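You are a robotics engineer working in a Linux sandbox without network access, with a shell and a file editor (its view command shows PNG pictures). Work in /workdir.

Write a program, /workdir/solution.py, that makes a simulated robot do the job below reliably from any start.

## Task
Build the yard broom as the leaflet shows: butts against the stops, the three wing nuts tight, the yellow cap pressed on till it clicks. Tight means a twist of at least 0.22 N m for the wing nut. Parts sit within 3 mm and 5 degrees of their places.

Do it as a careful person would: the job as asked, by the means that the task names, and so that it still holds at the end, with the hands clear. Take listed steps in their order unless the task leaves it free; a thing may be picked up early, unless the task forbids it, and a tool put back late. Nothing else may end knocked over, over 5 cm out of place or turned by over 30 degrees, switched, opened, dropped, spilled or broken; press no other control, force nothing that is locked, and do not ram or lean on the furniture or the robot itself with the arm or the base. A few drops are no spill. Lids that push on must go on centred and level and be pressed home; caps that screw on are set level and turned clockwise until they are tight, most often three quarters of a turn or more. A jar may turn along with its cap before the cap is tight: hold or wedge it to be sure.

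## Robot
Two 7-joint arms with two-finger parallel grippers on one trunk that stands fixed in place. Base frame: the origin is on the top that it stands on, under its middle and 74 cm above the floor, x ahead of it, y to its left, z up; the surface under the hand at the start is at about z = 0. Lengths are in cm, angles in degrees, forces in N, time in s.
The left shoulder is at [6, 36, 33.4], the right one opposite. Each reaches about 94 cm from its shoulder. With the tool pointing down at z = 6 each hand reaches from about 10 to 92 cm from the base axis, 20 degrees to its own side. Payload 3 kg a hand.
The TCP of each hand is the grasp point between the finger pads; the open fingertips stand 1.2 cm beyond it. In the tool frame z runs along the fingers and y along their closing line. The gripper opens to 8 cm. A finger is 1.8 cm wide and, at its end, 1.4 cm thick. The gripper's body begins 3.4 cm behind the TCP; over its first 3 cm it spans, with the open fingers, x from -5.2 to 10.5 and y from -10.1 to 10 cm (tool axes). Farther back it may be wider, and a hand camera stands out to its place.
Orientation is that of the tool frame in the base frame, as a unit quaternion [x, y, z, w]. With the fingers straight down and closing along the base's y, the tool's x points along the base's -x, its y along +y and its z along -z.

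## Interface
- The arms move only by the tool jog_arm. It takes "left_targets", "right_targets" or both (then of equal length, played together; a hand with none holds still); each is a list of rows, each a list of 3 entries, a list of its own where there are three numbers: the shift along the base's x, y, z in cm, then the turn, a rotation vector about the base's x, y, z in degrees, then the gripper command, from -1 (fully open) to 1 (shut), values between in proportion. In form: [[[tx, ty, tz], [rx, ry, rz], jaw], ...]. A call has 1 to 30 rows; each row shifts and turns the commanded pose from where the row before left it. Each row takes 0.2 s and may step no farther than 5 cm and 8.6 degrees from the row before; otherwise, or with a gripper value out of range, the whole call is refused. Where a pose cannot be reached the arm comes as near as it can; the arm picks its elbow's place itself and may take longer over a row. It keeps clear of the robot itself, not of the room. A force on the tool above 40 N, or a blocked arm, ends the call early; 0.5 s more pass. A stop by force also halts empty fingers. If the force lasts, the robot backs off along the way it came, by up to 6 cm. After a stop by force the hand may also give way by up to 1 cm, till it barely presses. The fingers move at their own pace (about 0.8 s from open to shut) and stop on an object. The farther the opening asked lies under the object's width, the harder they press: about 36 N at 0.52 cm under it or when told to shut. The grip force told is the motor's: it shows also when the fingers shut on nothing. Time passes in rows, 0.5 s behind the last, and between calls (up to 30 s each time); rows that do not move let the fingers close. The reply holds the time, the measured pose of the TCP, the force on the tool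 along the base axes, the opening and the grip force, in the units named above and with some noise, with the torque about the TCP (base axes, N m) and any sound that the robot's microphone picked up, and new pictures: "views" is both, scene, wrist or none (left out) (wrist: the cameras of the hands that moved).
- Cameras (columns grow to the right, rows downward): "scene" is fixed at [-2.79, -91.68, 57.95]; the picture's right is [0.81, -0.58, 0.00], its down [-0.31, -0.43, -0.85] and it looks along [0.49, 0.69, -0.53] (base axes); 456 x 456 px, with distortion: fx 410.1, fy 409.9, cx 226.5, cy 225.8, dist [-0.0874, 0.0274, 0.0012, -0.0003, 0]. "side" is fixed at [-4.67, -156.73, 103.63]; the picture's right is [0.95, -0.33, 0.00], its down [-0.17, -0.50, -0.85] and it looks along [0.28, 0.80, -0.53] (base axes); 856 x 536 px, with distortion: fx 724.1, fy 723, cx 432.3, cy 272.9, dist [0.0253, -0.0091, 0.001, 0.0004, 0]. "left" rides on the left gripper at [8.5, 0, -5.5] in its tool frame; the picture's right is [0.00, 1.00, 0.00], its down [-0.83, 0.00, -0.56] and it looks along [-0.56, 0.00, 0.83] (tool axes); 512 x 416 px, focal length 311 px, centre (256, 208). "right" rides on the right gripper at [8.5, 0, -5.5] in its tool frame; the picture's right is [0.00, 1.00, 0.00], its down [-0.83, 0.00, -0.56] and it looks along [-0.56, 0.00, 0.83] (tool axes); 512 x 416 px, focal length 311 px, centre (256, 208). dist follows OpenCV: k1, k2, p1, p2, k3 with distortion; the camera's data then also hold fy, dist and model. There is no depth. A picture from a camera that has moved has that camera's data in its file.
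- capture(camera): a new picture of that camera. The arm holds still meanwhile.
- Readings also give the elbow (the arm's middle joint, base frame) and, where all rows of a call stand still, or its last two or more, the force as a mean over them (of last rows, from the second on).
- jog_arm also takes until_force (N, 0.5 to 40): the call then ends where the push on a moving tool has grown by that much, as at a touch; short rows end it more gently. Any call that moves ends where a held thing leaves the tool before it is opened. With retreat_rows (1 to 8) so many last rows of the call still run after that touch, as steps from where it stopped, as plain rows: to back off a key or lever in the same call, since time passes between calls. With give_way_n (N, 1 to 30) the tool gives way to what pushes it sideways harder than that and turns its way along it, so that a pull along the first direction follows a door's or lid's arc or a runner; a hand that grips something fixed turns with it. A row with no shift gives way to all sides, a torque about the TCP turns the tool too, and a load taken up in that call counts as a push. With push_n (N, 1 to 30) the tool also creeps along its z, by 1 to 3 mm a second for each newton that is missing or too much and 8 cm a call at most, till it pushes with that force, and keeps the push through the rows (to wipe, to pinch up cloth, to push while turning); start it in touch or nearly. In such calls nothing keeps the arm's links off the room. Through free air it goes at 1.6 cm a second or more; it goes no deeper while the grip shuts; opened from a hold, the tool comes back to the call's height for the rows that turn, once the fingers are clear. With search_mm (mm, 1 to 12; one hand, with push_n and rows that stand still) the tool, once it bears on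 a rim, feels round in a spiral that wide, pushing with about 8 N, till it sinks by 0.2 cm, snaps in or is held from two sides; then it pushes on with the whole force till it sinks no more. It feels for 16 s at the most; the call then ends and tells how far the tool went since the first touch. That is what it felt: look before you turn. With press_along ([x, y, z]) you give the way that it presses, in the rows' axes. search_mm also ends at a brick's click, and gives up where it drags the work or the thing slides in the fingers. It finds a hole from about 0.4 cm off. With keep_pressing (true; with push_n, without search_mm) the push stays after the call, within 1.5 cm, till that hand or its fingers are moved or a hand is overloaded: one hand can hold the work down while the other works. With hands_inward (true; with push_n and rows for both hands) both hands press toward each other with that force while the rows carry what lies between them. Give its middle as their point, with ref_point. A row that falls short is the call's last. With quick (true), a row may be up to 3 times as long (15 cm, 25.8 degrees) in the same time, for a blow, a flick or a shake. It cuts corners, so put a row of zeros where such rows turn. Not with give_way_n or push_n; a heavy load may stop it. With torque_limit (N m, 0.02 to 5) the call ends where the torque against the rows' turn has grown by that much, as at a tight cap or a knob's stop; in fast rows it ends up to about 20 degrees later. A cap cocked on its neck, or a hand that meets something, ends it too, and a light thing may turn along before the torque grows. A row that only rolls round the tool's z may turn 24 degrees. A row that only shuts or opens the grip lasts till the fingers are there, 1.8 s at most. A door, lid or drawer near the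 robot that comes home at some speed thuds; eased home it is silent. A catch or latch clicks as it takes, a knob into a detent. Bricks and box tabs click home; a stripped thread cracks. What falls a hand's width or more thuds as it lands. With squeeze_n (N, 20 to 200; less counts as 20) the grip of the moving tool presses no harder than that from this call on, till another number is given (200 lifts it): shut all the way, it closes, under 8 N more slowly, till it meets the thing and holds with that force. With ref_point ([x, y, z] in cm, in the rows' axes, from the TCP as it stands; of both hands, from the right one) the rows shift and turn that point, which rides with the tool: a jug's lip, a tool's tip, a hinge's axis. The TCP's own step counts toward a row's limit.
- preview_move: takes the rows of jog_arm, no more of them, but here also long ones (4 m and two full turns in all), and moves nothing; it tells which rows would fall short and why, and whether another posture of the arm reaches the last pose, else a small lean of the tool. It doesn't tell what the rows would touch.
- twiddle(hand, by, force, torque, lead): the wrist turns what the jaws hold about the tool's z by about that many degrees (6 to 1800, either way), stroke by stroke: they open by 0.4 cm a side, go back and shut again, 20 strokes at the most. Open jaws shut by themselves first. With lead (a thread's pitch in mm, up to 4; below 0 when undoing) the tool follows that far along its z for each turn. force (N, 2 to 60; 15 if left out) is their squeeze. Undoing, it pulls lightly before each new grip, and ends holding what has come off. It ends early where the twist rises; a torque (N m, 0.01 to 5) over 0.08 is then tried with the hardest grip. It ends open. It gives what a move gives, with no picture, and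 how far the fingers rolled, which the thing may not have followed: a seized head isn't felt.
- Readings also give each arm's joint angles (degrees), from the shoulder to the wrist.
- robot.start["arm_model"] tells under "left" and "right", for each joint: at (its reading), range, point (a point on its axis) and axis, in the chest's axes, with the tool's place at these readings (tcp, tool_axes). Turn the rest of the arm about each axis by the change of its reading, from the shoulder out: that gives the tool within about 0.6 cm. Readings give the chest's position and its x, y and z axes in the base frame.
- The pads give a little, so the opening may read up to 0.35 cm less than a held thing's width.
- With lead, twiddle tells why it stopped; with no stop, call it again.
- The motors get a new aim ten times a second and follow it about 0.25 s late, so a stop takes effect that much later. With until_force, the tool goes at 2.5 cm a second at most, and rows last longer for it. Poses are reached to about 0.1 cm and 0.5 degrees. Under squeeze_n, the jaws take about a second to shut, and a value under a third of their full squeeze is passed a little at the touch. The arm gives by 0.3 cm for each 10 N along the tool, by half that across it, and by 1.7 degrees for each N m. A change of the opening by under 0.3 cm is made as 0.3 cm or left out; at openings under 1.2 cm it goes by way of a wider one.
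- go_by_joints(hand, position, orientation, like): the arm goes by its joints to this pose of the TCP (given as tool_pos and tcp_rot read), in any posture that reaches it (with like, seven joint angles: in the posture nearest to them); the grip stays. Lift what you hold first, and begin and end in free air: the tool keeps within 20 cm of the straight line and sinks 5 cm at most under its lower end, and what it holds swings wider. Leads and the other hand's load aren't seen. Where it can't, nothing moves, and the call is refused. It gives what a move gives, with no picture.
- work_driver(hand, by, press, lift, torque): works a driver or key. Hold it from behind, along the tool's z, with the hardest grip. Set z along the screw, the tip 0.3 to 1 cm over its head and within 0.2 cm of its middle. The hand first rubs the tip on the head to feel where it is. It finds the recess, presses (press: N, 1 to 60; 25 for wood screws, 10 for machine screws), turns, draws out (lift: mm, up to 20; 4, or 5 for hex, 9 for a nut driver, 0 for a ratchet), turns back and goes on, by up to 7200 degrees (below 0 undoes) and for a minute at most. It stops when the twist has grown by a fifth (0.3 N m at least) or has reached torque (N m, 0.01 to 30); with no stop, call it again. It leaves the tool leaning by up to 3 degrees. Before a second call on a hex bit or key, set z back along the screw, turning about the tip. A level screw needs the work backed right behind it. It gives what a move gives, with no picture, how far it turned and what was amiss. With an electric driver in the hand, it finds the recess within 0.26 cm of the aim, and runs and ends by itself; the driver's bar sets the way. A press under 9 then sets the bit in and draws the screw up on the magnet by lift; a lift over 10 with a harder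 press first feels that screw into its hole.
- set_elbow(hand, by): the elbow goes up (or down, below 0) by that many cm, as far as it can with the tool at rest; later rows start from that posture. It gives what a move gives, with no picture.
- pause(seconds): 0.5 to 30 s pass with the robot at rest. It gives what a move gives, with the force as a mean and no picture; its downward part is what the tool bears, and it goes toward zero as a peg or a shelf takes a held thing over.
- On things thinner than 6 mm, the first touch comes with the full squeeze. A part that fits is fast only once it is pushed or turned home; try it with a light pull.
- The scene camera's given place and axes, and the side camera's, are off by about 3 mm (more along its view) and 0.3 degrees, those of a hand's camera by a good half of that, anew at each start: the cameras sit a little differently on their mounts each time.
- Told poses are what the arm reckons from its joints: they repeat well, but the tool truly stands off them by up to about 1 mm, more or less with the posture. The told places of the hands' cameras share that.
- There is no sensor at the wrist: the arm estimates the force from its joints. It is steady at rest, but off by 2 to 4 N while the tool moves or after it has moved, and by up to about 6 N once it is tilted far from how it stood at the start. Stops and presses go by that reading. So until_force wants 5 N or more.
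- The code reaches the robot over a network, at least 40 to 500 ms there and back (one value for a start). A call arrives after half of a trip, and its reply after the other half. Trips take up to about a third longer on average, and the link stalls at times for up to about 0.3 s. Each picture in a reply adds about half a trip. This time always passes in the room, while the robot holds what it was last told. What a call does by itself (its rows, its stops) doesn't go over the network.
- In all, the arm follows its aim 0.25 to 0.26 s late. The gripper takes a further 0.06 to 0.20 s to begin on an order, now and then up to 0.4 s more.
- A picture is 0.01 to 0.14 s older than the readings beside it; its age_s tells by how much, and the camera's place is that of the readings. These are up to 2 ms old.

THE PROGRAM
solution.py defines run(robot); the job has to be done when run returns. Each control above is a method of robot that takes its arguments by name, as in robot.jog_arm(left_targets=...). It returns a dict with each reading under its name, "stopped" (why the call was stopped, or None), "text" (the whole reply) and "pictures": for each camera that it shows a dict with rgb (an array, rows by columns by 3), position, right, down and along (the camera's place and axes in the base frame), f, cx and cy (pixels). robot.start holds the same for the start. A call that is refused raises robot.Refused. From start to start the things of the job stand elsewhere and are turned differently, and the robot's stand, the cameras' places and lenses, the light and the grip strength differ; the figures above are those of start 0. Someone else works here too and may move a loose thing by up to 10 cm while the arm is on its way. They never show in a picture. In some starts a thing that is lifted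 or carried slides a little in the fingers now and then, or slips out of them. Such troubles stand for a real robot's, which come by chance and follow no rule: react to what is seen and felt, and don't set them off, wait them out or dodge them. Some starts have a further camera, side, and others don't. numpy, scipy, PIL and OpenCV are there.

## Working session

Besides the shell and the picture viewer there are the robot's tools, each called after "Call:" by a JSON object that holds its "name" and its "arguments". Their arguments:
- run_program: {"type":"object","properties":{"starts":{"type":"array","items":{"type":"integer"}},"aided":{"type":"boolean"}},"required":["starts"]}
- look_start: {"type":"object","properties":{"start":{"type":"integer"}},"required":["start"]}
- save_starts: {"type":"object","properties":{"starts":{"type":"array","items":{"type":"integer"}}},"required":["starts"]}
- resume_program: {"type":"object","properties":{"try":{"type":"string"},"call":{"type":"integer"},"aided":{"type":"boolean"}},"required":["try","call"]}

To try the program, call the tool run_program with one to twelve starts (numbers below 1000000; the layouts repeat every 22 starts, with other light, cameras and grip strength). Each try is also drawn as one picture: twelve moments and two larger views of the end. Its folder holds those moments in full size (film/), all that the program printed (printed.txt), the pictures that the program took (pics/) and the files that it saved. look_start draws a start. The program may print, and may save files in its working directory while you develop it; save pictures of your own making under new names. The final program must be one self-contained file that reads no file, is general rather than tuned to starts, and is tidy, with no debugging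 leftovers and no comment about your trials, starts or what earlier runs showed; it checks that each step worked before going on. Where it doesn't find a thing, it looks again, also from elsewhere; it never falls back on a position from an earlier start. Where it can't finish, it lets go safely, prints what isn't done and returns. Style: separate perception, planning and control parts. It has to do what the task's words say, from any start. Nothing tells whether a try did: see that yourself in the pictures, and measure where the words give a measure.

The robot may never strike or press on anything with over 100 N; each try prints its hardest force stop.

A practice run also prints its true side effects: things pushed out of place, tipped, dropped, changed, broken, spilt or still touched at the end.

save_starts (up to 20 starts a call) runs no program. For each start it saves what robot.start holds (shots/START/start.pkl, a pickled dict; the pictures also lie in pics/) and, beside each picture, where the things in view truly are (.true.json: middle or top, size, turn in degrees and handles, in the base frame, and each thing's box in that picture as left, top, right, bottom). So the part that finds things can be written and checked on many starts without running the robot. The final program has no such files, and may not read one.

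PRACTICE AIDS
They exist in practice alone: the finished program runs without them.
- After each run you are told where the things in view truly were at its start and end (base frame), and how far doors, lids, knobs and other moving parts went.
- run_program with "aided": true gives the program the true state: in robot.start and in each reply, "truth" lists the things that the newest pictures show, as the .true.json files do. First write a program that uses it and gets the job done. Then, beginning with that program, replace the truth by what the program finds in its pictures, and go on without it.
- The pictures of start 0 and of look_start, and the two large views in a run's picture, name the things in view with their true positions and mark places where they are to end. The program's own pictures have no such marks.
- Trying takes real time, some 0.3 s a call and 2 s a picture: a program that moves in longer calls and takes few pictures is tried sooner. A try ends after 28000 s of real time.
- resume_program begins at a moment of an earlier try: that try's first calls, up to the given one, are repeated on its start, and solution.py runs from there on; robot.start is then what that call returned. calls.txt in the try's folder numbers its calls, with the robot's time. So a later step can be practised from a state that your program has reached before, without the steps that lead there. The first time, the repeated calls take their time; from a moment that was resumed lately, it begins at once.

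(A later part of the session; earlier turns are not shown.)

```bash
cd /workdir && sed -n 1,480p src/p40*.py
```

```text
# ======================================================================================
# Planning. A stance is a tool pose as six numbers: x, y, z, yaw, pitch and roll.
# ======================================================================================

Solid = namedtuple("Solid", "low high pad", defaults=[0.0])
Kind = namedtuple("Kind", "name solids shape find grasps rest seats", defaults=[None] * 5)
# A grasp: the tool's pose in the thing's axes, the width between the fingers and their opening
# before. An exact one is fit for assembly. The hand first looks from peek farther on the camera's
# side, and it sets the thing down with the pitch put, which may tip the thing over. With touch,
# the fingertips go on down till they meet what the thing lies on. Shut fingers drag a thing.
Grasp = namedtuple("Grasp", "tool width opening cost exact peek put touch", defaults=[0.0, False, 0.0, 0.0, False])
# A transfer takes a thing to a target on the table or, with a seat, into the broom.
Transfer = namedtuple("Transfer", "thing arm grasp target seat", defaults=[None])

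GRID = np.array(list(itertools.product(*map(np.arange, *TABLE))))
FINGERTIP = 1.2
LIFT, HOVER = 3.0, 7.0
NUT_GRIP, WING_CLEARANCE = FINGERTIP + 0.35, 4.6
# How far the plans keep an arm from the rest of the robot: as a rule, and where nothing else will do.
CAUTION, DARING = 1.5, -1.5
LAST_RESORT = 30
MOST_MOVES, MOST_TROUBLES, MOST_ROLL = 60, 10, 13.0


class Thing:
    """Something on the table. Once it is in the broom it has a seat: its pose in the shell's axes.

    Some parts have yet to be brought home after that. The pose of the handle leaves out how far it lies rolled.
    """

    def __init__(self, kind, pose):
        self.kind, self.pose, self.seat, self.lost = kind, pose, None, False
        self.home, self.half_turns, self.roll = False, 0, 0.0

    @property
    def middle(self):
        return self.pose(middle_of(self.kind))

    @property
    def body(self):
        return moved(self.pose, balls(self.kind.solids))


def grid_cells(spots):
    """The numbers of the points of GRID that lie nearest to these spots."""
    size = np.int32(TABLE[1] - TABLE[0])
    return np.clip(np.int32(np.round(spots - TABLE[0])), 0, size - 1) @ (size[1], 1)


def corners(solid):
    return np.array(list(itertools.product(*zip(np.subtract(solid.low, solid.pad), np.add(solid.high, solid.pad)))))


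def balls(solids, spacing=1.5):
    """Rows of x, y, z and radius that fill these solids."""
    return np.array([(*point, solid.pad) for solid in solids for point in itertools.product(
        *(np.linspace(a, b, int(np.ceil((b - a) / spacing)) + 1) for a, b in zip(solid.low, solid.high)))])


def middle_of(kind):
    return np.mean([np.add(solid.low, solid.high) / 2 for solid in kind.solids], axis=0)


def lowest(body):
    return np.min(body[:, 2] - body[:, 3])


def moved(pose, body):
    return np.column_stack([pose(body[:, :3]), body[:, 3]])


@functools.lru_cache(maxsize=None)
def gripper_balls(opening):
    inner = opening / 2
    fingers = [Solid((-0.9, min(side * a, side * b), z0), (0.9, max(side * a, side * b), z1)) for side in (1, -1)
               for a, b, z0, z1 in ((inner, inner + 1.4, -0.6, FINGERTIP), (inner + 0.3, inner + 2.3, -3.4, -1.8))]
    housing = [Solid((-1.6, -8.6, -8.9), (1.6, 8.6, -4.9), 1.5), Solid((-5.2, -1.8, -8.5), (-5.2, 1.8, -4.5)),
               Solid((9.23, 0, -6.58), (9.23, 0, -6.58), 1.85), Solid((4, 0, -9), (8, 0, -9), 1.2),
               Solid((0, 0, -22), (0, 0, -14), 6.0)]
    return np.vstack([balls(fingers, 1.0), balls(housing, 2.0)])


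def gap_between(body, other):
    """The least distance between two sets of balls."""
    a, b = body.reshape(-1, 1, 4), other.reshape(1, -1, 4)
    return np.min(np.linalg.norm(a[..., :3] - b[..., :3], axis=-1) - a[..., 3] - b[..., 3])


class Obstacles:
    """The solids of some things."""

    def __init__(self, things):
        pairs = [(thing, solid) for thing in things for solid in thing.kind.solids]
        self.things = [thing for thing, _ in pairs]
        self.axes = np.array([thing.pose.R for thing in self.things]).reshape(-1, 3, 3)
        self.centres = np.array([t.pose(np.add(s.low, s.high) / 2) for t, s in pairs]).reshape(-1, 3)
        self.halves = np.array([np.subtract(s.high, s.low) / 2 for _, s in pairs]).reshape(-1, 3)
        self.pads = np.array([solid.pad for _, solid in pairs])
        self.spans = np.einsum("nij,nj->ni", np.abs(self.axes), self.halves) + self.pads[:, None]

    def clearances(self, spots, z=1.5):
        """How far each of these spots, at this height over the table, is from the nearest solid."""
        points = np.column_stack([spots[:, :2], np.full(len(spots), z)])
        local = np.einsum("pnj,njk->pnk", points[:, None] - self.centres, self.axes)
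        return np.min(np.linalg.norm(np.maximum(np.abs(local) - self.halves, 0), axis=-1) - self.pads, axis=1)

    def gaps(self, body, reach):
        """How near these balls come to each solid, counted up to reach; below zero they are in it."""
        span = body[:, 3].max() + reach
        low, high = body[:, :3].min(0) - span, body[:, :3].max(0) + span
        gaps = np.full(len(self.things), float(reach))
        for n in np.flatnonzero(np.all((self.centres + self.spans > low) & (self.centres - self.spans < high), 1)):
            beyond = np.abs((body[:, :3] - self.centres[n]) @ self.axes[n]) - self.halves[n]
            outside = np.maximum(beyond, 0)
            distances = np.sqrt(np.einsum("ij,ij->i", outside, outside))
            if not distances.all():
                distances += np.minimum(beyond.max(1), 0)
            gaps[n] = min(np.min(distances - body[:, 3]) - self.pads[n], reach)
        return gaps

    def near(self, body, margin):
        """The things that come nearer to these balls than the margin."""
        return list(dict.fromkeys(self.things[n] for n in np.flatnonzero(self.gaps(body, margin) < margin)))

    def arm_gaps(self, arm, stances):
        """How deep an arm's links go into each solid. The robot keeps clear of itself."""
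        return self.gaps(arm.links(stances), 0.0) * [thing.kind not in (ARM_BASE, POLE) for thing in self.things]

    def pin(self, body):
        """Whether anything lies on top of these balls."""
        return np.any(self.gaps(body + (0, 0, 1.2, 0), 0.0) < self.gaps(body, 0.0) - 0.5)


def stance_axes(stances):
    return Rotation.from_euler("ZYX", stances[..., 3:] * (1, -1, 1), degrees=True).as_matrix() * (-1, 1, -1)


def stance_pose(stance):
    return Pose(stance[:3], stance_axes(stance))


def raised(stance, by):
    return stance + (0, 0, by, 0, 0, 0)


def backed(stance, by, aside=0.0):
    """The stance drawn back along the tool, and shifted toward the camera's side."""
    return stance + np.r_[stance_axes(stance) @ (aside, 0, -by), 0, 0, 0]


def between(a, b, step, angle):
    """The stances that lead evenly from a to b in steps no longer than these, b among them."""
    change = b - a
    count = max(np.linalg.norm(change[:3]) / step, (np.hypot(*change[3:5]) + abs(change[5])) / angle, 1)
    return np.linspace(a, b, int(np.ceil(count - 1e-9)) + 1)[1:]


class Arm:
    """What one arm can reach with its elbow up."""
    UPPER, FORE, WRIST, HAND, LEAST_STRETCH = 32.66, 39.28, 8.8, 20.7, 20.8
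    HAND_BULK = np.array([(0, 0, -1, 2.6), (9.2, 0, -6.6, 1.0), (0, -7, -6.9, 2.3), (0, 7, -6.9, 2.3), (0, 0, -6.9, 2.3),
                          (0, 0, -14, 5.5), (0, 0, -20.7, 4.9)])

    def __init__(self, side, model, chest):
        self.side = side
        self.shoulder = np.add(chest, model["point"][0])
        self.sense = -np.sign(model["axis"][0][2])
        self.mid_roll = np.mean(model["range"][6]) * self.sense
        self.half_roll = np.ptp(model["range"][6]) / 2
        self.parking, self.wall = None, abs(self.shoulder[1]) + 15.0

    @property
    def cramped(self):
        """Whether the elbow can get to the wall on the left. Till that has been seen, it counts as near."""
        return self.wall - self.shoulder[1] < 42

    def stance(self, pose):
        """The stance of a tool pose, with the yaw that lies in the range of the last joint."""
        yaw, pitch, roll = Rotation.from_matrix(pose.R * (-1, 1, -1)).as_euler("ZYX", degrees=True)
        middle = self.mid_yaw(pose.p)
        return np.array([*pose.p, middle + wrap(yaw - middle), -pitch, roll])

    def posture(self, stances):
        """Per stance: the tool's axes, the level way outward, the way from wrist to hand, the wrist, the forearm's slope."""
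        stances = np.atleast_2d(stances)
        axes = stance_axes(stances)
        along = axes[:, :, 2]
        hub = stances[:, :3] - self.HAND * along - self.shoulder
        outward = unit(hub * (1, 1, 0))
        offset = unit(outward - np.sum(outward * along, 1, keepdims=True) * along)
        wrist = hub - self.WRIST * offset
        stretch = np.linalg.norm(wrist, axis=1)
        bend = np.arccos(np.clip((self.FORE ** 2 + stretch ** 2 - self.UPPER ** 2) / (2 * self.FORE * stretch), -1, 1))
        return axes, outward, offset, wrist, np.arcsin(wrist[:, 2] / stretch) - bend

    def mid_yaw(self, point):
        """The tool's yaw at this point with the last joint in the middle of its range."""
        return heading(point - self.shoulder) + self.mid_roll

    def ease(self, stances):
        return self.eases(stances).min()

    def eases(self, stances):
        """How far each of these stances is from the arm's limits; below zero it is out of reach.

        A tool that leans sideways counts as a limit, for it makes the elbow swing out.
        """
        axes, outward, offset, wrist, slope = self.posture(stances)
        along, stretch = axes[:, :, 2], np.linalg.norm(wrist, axis=1)
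        flex = np.degrees(slope - np.arctan2(np.sum(outward * along, 1), -along[:, 2])) + 77.9
        aside = np.degrees(np.arcsin(np.abs(np.sum(np.cross(outward, EZ) * along, 1))))
        roll = np.degrees(np.arctan2(np.sum(offset * axes[:, :, 1], 1), -np.sum(offset * axes[:, :, 0], 1)))
        return np.min([stretch - self.LEAST_STRETCH, 69.5 - stretch, np.sum(wrist * outward, 1) - 11.0,
                       (flex + 22.0 - 1.5 * aside) / 2, (21.5 - aside) / 3,
                       (self.half_roll - 6.0 - 0.6 * aside - np.abs(wrap(-roll - self.mid_roll))) / 4], axis=0)

    def comfort(self, points):
        """How far within its reach each of these points on the table lies, for a tool that points down."""
        own, other = (np.linalg.norm((points - self.shoulder * (1, side, 1))[..., :2], axis=-1) for side in (1, -1))
        return np.min([own - self.LEAST_STRETCH - 9.5, 75.0 - own, other - 24.0], axis=0)

    def forearm(self, stances):
        """Per stance: the tool's axes, the level way outward, and five points from the wrist to the elbow."""
        axes, outward, _, wrist, slope = self.posture(stances)
        along = np.cos(slope)[:, None] * outward + np.sin(slope)[:, None] * EZ
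        return axes, outward, (self.shoulder + wrist)[:, None] - np.linspace(0, self.FORE, 5)[:, None] * along[:, None]

    def links(self, stances):
        """Balls that fill the wrist and the forearm at these stances, with room for the elbow to drift."""
        _, outward, points = self.forearm(stances)
        centres = np.vstack([points + aside * np.cross(outward, EZ)[:, None] for aside in (-5.5, 5.5)]).reshape(-1, 3)
        return np.column_stack([centres, np.tile(np.linspace(7.0, 10.0, 5), len(centres) // 5)])

    def bulk(self, stances):
        """Per stance, balls from the fingers to the elbow, as wide as the robot keeps its other parts from them."""
        axes, _, points = self.forearm(stances)
        hand = self.HAND_BULK[:, :3] @ axes.transpose(0, 2, 1) + np.atleast_2d(stances)[:, None, :3]
        radii = np.tile(np.r_[self.HAND_BULK[:, 3], 8.5, 8, 8, 8, 8.8], (len(hand), 1))
        return np.dstack([np.hstack([hand, points]), radii])

    def barrier(self, stance):
        """Balls round all that the other arm must keep from while this one is at a stance."""
        bulk, = self.bulk(stance)
        return np.vstack([bulk, [(*self.shoulder + share * (bulk[-1, :3] - self.shoulder), 11.3) for share in (0.33, 0.66)],
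                          [(*self.shoulder[:2], z, radius) for z, radius in ((3, 12), (11, 12), (self.shoulder[2], 14.3))],
                          [(-0.6, 0, z, 6.0) for z in (2, 10)]])

    def passes(self, stances, barrier, margin):
        return gap_between(self.bulk(stances), barrier) > margin

    def squared(self, stance, joints):
        """Joint angles near these that put the elbow in the upright plane through shoulder and hand."""
        outward = heading(self.posture(stance)[1][0])
        return [-self.sense * outward, joints[1], 0.0, joints[3], 0.0, joints[5], self.sense * (stance[3] - outward)]


def lowest_corner(pitch):
    """How far the lower corner of a fingertip lies under the TCP."""
    return FINGERTIP * np.cos(np.radians(pitch)) + 0.9 * abs(np.sin(np.radians(pitch)))


def leaning(x, tips, pitches, width, opening, cost, exact=False, peek=0.0):
    """Grasps across a thing's x axis, the fingertips at the height tips; they lean where an upright hand has no room."""
    return [Grasp(tool_pose((x, 0, tips + lowest_corner(pitch)), yaw, pitch), width, opening, cost + abs(pitch) / 10,
                  exact, peek, pitch) for pitch in pitches for yaw in (0, 180)]


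def shell_grasps(pose):
    """By the walls of the handle's channel or, where those are out of reach, by a stud."""
    return (leaning(2.3, SHELL_FLOOR + 0.12, [0], 3.34, 5.0, 0, True)
            + [grasp for x in (2.5, 5.9) for grasp in leaning(x, SHELL_FLOOR + 0.08, (-18, -10, 10, 18), 3.34, 5.0, 2 * x, True)]
            + [Grasp(tool_pose(stud + (STOP_TOP + 0.2 + FINGERTIP) * EZ, yaw), 2 * STUD_RADIUS, 2.4, LAST_RESORT)
               for stud in STUDS[:2] for yaw in (0, 180)])


def cover_grasps(pose):
    """By the knob; the exact ones bring a hole into the camera's view."""
    return [Grasp(tool_pose((KNOB_X, y, COVER_THICK + 0.15 + FINGERTIP), yaw), KNOB_WIDTH, 3.8, 0, y * yaw < 0, 2.0)
            for y in (0, 2.9, -2.9) for yaw in (90, -90)]


def bar_grasps(pose):
    """The exact ones bring a hole into the camera's view. On top of other things, the fingers go as deep as they can."""
    depth = min(BAR_THICK + 0.4, pose.p[2] - 0.03)
    return [Grasp(tool_pose((0, y, FINGERTIP - deep), yaw), 2 * BAR_HALF[0], 4.2, cost + max(abs(y) - 3.5, 0),
                  y * yaw < 0 and abs(y) < 4, 2.0, touch=deep < BAR_THICK + 0.2)
            for y in (0, 3.5, -3.5, 5.5, -5.5) for yaw in (90, -90) for deep, cost in ((depth, 0), (0.0, LAST_RESORT))]


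def bundle_grasps(pose):
    """The exact ones have the tie in the camera's view."""
    upright = [Grasp(tool_pose((x, 0, FINGERTIP - 0.6), yaw), width, width + 1.3, abs(x - 17) / 2,
                     yaw == 0 and 12 < x < 17, max(x - 5, 0) * (yaw == 0 and x < 17))
               for x, width in ((16, 2.1), (13.5, 2.0), (22, 2.3), (28, 2.6), (7.5, 1.8), (3, 1.8)) for yaw in (0, 180)]
    return upright + [grasp for x, radius in ((1.2, 0.9), (4, 0.9), (25, 1.23), (29, 1.33))
                      for grasp in leaning(x, 0.1 - radius, (-32, -18, 18, 32), 2 * radius, 2 * radius + 1.3, abs(x - 17) / 2)]


def handle_grasps(pose):
    return [Grasp(tool_pose((x, 0, FINGERTIP - 0.9), yaw), 2 * radius, 4.0, abs(x - 15) / 4, yaw == 0 and x < 12, 3.0)
            for x, radius in ((10.8, HANDLE_RADIUS), (16, HANDLE_RADIUS), (23, SPIGOT_RADIUS)) for yaw in (0, 180)]


def washer_grasps(pose):
    """Across any diameter of a washer that lies level, across the level one of a washer that leans."""
    if is_level(pose):
        on_rest = abs(pose.p[2] - WASHERS_ON_TRAY[0][2]) < 0.15
        tips = -WASHER_THICK - 0.1 if on_rest else 0.12 - WASHER_THICK
        return [Grasp(tool_pose((0, 0, tips + FINGERTIP), yaw, pitch), 2 * WASHER_RADIUS, 3.4,
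                      abs(pitch) / 2 + (yaw % 180 > 0), True, -6.0, pitch, not on_rest)
                for yaw in range(0, 360, 180 if on_rest else 30) for pitch in (0, -14)]
    downhill = heading(pose.R[:, 2])
    return [Grasp(pose.inv() @ tool_pose(pose.p + aside * level(downhill) + (FINGERTIP - 0.35) * EZ, downhill + yaw),
                  2 * WASHER_RADIUS, 3.4, 4 * aside) for aside in (0.0, 0.35, 0.65) for yaw in (0, 180)]


def grip_grasps(pose):
    """A standing grip is laid on its side where that can be done."""
    width = 2 * GRIP_RADIUS
    if not is_upright(pose, 0):
        return [Grasp(tool_pose((x, 0, FINGERTIP - 1.1), yaw), width, 4.6, abs(x - 6) / 2, yaw == 0 and x == 6)
                for x in (6.0, 2.5, 9.5) for yaw in (0, 180)]
    return [Grasp(pose.inv() @ tool_pose(pose(x * EX), yaw, pitch), width, 5.0, cost, put=put)
            for x, pitch, put, cost in ((9.0, 40, -48, 0), (9.0, -55, 28, 1), (9.0, 26, -48, 2), (9.6, 0, 0, LAST_RESORT))
            for yaw in range(0, 360, 15)]


def cap_grasps(pose):
    width = 2 * CAP_RADIUS
    if not is_upright(pose, 0):
        return [Grasp(tool_pose((1.3, 0, FINGERTIP - 1.05), yaw), width, 4.2, 0, yaw == 0) for yaw in (0, 180)]
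    return [Grasp(pose.inv() @ tool_pose(pose.p + (lowest_corner(pitch) + 0.2) * EZ, yaw, pitch), width, 4.2, cost, put=put)
            for pitch, put, cost in ((-45, 28, 0), (28, -45, 0), (0, 0, LAST_RESORT)) for yaw in range(0, 360, 15)]


def nut_grasps(pose):
    """An upright nut is taken by its boss; a lying one by its wing tips, so as to be stood up or, if it dips, laid flat.

    One that is hemmed in is taken askew, or higher up. Taken end to end, it would stay wedged on the finger between its wings.
    """
    if is_upright(pose, 2):
        return (leaning(0, 0.15, [0], 2 * BOSS_RADIUS, 2.8, 0, True, -6.0)
                + leaning(0, BOSS_HEIGHT + 0.1, (0, -15, 15), 2 * WING_HALF, 1.6, LAST_RESORT))
    thread, dips = heading(pose.R[:, 2]), pose.R[2, 2] < -0.25
    floor, span = pose(BOSS_HEIGHT * EZ)[2] - BOSS_RADIUS * np.hypot(*pose.R[:2, 2]), 2 * WING[:, 0].max()
    outline = pose([(side * x, 0, z) for x, z in [(BOSS_RADIUS, 0), *WING] for side in (1, -1)])

    def grasp(point, tips, yaw, pitch, *more, put):
        spot = point * (1, 1, 0) + (floor + tips + lowest_corner(pitch)) * EZ
        return Grasp(pose.inv() @ tool_pose(spot, thread + yaw, pitch), *more, put=put, touch=dips and tips < 0.2)

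    def pinch(askew, yaw, pitch):
        across = outline @ level(thread + askew + 90)
        middle = outline[[across.argmin(), across.argmax()]].mean(0) - 0.012 * pitch * level(thread + askew + yaw)
        cost = LAST_RESORT + 3 * dips + abs(askew) / 6 + abs(pitch) / 6
        return grasp(middle, 0.08, askew + yaw, pitch, np.ptp(across), np.ptp(across) + 1.2, cost, put=pitch)

    tippings = (((180, 0, -NUT_DIP), (0, 0, NUT_DIP), (180, 15, 15 - NUT_DIP), (0, -15, NUT_DIP - 15)) if dips
                else ((180, 20, -48), (0, -40, 28)))
    return ([grasp(pose((1.45 + 0.012 * abs(pitch)) * EZ), 0.08, yaw, pitch, span, 4.6, LAST_RESORT * dips, put=put)
             for yaw, pitch, put in tippings]
            + [pinch(askew, yaw, 0) for askew in (0, -18, 18, -38, 38) for yaw in (0, 180)]
            + [pinch(askew, yaw, pitch) for askew in (-56, 56) for yaw in (0, 180) for pitch in (0, -15, 15)]
            + [grasp(pose(BOSS_HEIGHT / 2 * EZ), 1.0, yaw, pitch, BOSS_HEIGHT, 2.2, LAST_RESORT + 20 + abs(pitch) / 6, put=pitch)
               for yaw in (90, -90) for pitch in (0, -12, 12)])


def is_level(pose):
    return pose.R[2, 2] > np.cos(np.radians(5.0))


def rests_level(height):
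    """A function that tells how a thing comes to rest on the table when let go at a pose."""
    return lambda pose: Pose.flat(*pose.p[:2], height, pose.yaw)


def bundle_rest(pose):
    return rests_level(0.0)(pose) @ BUNDLE_REST


def tube_rest(radius):
    return lambda pose: standing(pose.p * (1, 1, 0)) if is_upright(pose, 0) else rests_level(radius)(pose)


def rod(start, end, radius):
    return Solid((start + 0.6 * radius, 0, 0), (end - 0.6 * radius, 0, 0), radius)


def plate(top):
    return [Solid((-7.4, -12, 0), (1.5, 12, top)), Solid((1.5, -8.5, 0), (4.5, 8.5, top)),
            Solid((4.5, -4.5, 0), (7.4, 4.5, top))]


def slot(number):
    """Where a bundle lies in the shell: the grooves fan out from a point on the handle's side."""
    return (Pose.flat(FAN_CENTRE, 0, SHELL_FLOOR + BUTT_RADIUS, 180 + (number - 3.5) * FAN_STEP)
            @ Pose(STOP_RADIUS * EX))


def on_studs():
    """Where washer and nut meet on each stud."""
    return [Pose.flat(*stud[:2], 3.5, yaw) for stud in STUDS for yaw in range(0, 180, 30)]


def along_handle(kind):
    """How far from the handle's thick end the mouth of the grip or the cap sits when it is home."""
    return kind.seats[0].p[0] - HANDLE.seats[0].p[0]


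def on_handle(x):
    return [Pose((STUDS[2][0] - HANDLE_HOLE + x, 0, SHELL_FLOOR + HANDLE_FLAT))]


SHELL = Kind("shell", plate(SHELL_FLOOR)
             + [Solid((-7.4, -10, 0), (0.8, 10, STOP_TOP)), Solid((1.2, -1.7, 0), (7.2, 1.7, 1.9))]
             + [Solid(stud + STUD_RADIUS * EZ, stud + (STUD_TOP - STUD_RADIUS) * EZ, STUD_RADIUS) for stud in STUDS],
             shell_shape, find_shells, shell_grasps, rests_level(0), [Pose()])
BUNDLE = Kind("bundle", [rod(0, 9.5, BUTT_RADIUS), rod(9, 21, 1.12), rod(20, BUNDLE_LENGTH, 1.4)],
              bundle_shape, find_bundles, bundle_grasps, bundle_rest, [slot(number) for number in range(8)])
BAR = Kind("clamp bar", [Solid((-1.3, -11.8, -BAR_THICK), (1.3, 11.8, 0))], bar_shape, find_bars, bar_grasps,
           rests_level(BAR_THICK), [Pose.flat(KNOB_X, 0, 2.7, yaw) for yaw in (0, 180)])
HANDLE = Kind("handle", [rod(0, HANDLE_STEP, HANDLE_RADIUS), rod(HANDLE_STEP - 1, HANDLE_LENGTH, SPIGOT_RADIUS)],
              handle_shape, find_handles, handle_grasps, rests_level(HANDLE_RADIUS), on_handle(0))
COVER = Kind("cover", plate(COVER_THICK) + [Solid((KNOB_X - 1, -5.9, 0), (KNOB_X + 1, 5.9, KNOB_TOP))],
             cover_shape, find_covers, cover_grasps, rests_level(0), [Pose(2.8 * EZ)])
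WASHER = Kind("washer", [Solid((-0.9, -0.9, -WASHER_THICK), (0.9, 0.9, 0))],
              washer_shape, fit_washer, washer_grasps, rests_level(WASHER_THICK), on_studs())
NUT = Kind("wing nut", [Solid((-0.6, -0.6, 0), (0.6, 0.6, BOSS_HEIGHT)), Solid((-1.5, 0, 1.0), (1.5, 0, 1.7), 0.2)],
           nut_shape, fit_nut, nut_grasps, nut_rest, on_studs())
GRIP = Kind("grip", [rod(0, GRIP_LENGTH, GRIP_RADIUS)], grip_shape, find_grips, grip_grasps,
            tube_rest(GRIP_RADIUS), on_handle(HANDLE_STEP))
CAP = Kind("cap", [Solid((0.7, -0.7, -0.7), (1.6, 0.7, 0.7), 0.7), rod(2.3, CAP_LENGTH, 0.9)],
           cap_shape, find_caps, cap_grasps, tube_rest(CAP_RADIUS), on_handle(HANDLE_LENGTH - CAP_DEPTH))
TRAY = Kind("tray", [Solid((-4.8, -13.5, 0), (4.8, 13.5, TRAY_TOP - 0.1))]
            + [Solid((0.9, y - 0.5, 0), (5.0, y + 0.5, 2.0)) for y in (-7, 7)]
            + [Solid((x - 1.5, y - 0.35, 0), (x + 1.5, y + 0.35, 1.7)) for x, y, _ in WASHERS_ON_TRAY],
            tray_shape, find_trays)
LEAFLET = Kind("leaflet", [Solid((0, -LEAFLET_HALF, -16), (32, LEAFLET_HALF, 0), 0.3),
                           Solid((10, -LEAFLET_HALF, -16), (32, LEAFLET_HALF, 0), 0.9)])
OTHER_WORK = Kind("other work", [Solid((12, -100, 0), (100, -2, 5)), Solid((31, -100, 0), (100, 0, 30))])
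WALL = Kind("wall", [Solid((0, -200, 0), (20, 200, 150))])
ARM_BASE = Kind("robot", [Solid((0, 0, 0), (0, 0, 45), 9.0), Solid((-16, -6.5, 0), (-3, 6.5, 1), 3.0)])
POLE = Kind("pole", [Solid((-4, 0, 0), (0, 0, 60), 5.5)])
# The room that the broom takes, and that which the hands need round and over it.
HEAD_ROOM = Kind("head", plate(3.5) + [Solid(stud + (-1.4, -1.4, 0), stud + (1.4, 1.4, 5.6)) for stud in STUDS])
FAN_ROOM = Kind("fan", [Solid((x - 7, -half, 0), (x, half, 3)) for x, half in zip(range(-7, -35, -7), (11, 12, 13, 14.3))])
LANE_ROOM = Kind("lane", [Solid((7, -2.7, 0), (15, 2.7, 3)), Solid((15, -1.3, 0), (35, 1.3, 3))])
TAIL_ROOM = Kind("tail", [Solid((21, -3.0, 0), (47, 3.0, 3))])
HAND_ROOM = Kind("hands", [Solid((-19, -20, 6), (6, 20, 25)), Solid((6, -10, 6), (48, 10, 25))])
SMALL_PARTS = (WASHER, NUT)
# The leaflet's steps: what is fitted, how many of it, and the room that must be free for it.
STEPS = [(SHELL, 1, HEAD_ROOM), (BUNDLE, 8, FAN_ROOM), (BAR, 1, HEAD_ROOM), (HANDLE, 1, LANE_ROOM), (COVER, 1, HEAD_ROOM),
         (WASHER, 3, HEAD_ROOM), (NUT, 3, TAIL_ROOM), (GRIP, 1, TAIL_ROOM), (CAP, 1, TAIL_ROOM)]


def fit_again(kind, pose, floors, view):
    """The fit of a thing that was last known to be at this pose. A thing that looks the same when turned keeps its axes."""
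    middle = pose(middle_of(kind))
    if kind in SMALL_PARTS:
        fit = max((kind.find(middle, floor, [view]) for floor in floors), key=lambda fit: fit.share)
        if kind is WASHER:
            return fit._replace(pose=Pose(fit.pose.p, swing(pose.R[:, 2], fit.pose.R[:, 2]) @ pose.R))
        return fit if fit.pose.R[:, 0] @ pose.R[:, 0] > 0 else fit._replace(pose=half_turned(fit.pose))
    slack = RAISED if lowest(moved(pose, balls(kind.solids))) > 0.3 else ON_TABLE
    shifts = np.outer(np.arange(-1.2, 1.21, 0.1), pose.R[:, 1]) if kind in (BUNDLE, HANDLE) else level_shifts(1.2, 0.1)
    shifted, = search_pose(kind.shape, [pose], [view], shifts, 2.0)
    fits = [fit_pose(kind.shape, guess, [view], slack, reaches, Pose.flat(*guess(middle_of(kind)), guess.yaw))
            for guess, reaches in ((pose, (14, 9, 6, 4, 3, 2, 1.5)), (shifted, (6, 4, 3, 2, 1.5)))]
    fit = fits[fits[1].share > fits[0].share + 0.03]
    return on_its_tie(fit, [view]) if kind is BUNDLE else fit


def lies_at(kind, pose, place):
    """Whether a thing at this pose has gone into a place in the broom. A bundle may yet be short of its stop."""
    points = np.zeros(3) if kind in SMALL_PARTS else corners(kind.solids[0]._replace(pad=0.0))
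    off = np.abs(place.inv()(pose(points)) - points - (kind is BUNDLE) * 1.8 * EX)
    return is_level(pose) and np.all(off < {BUNDLE.name: (2.2, 0.6, 0.6), HANDLE.name: (2.0, 1.0, 0.9)}.get(kind.name, (0.6, 0.6, 0.9)))
```

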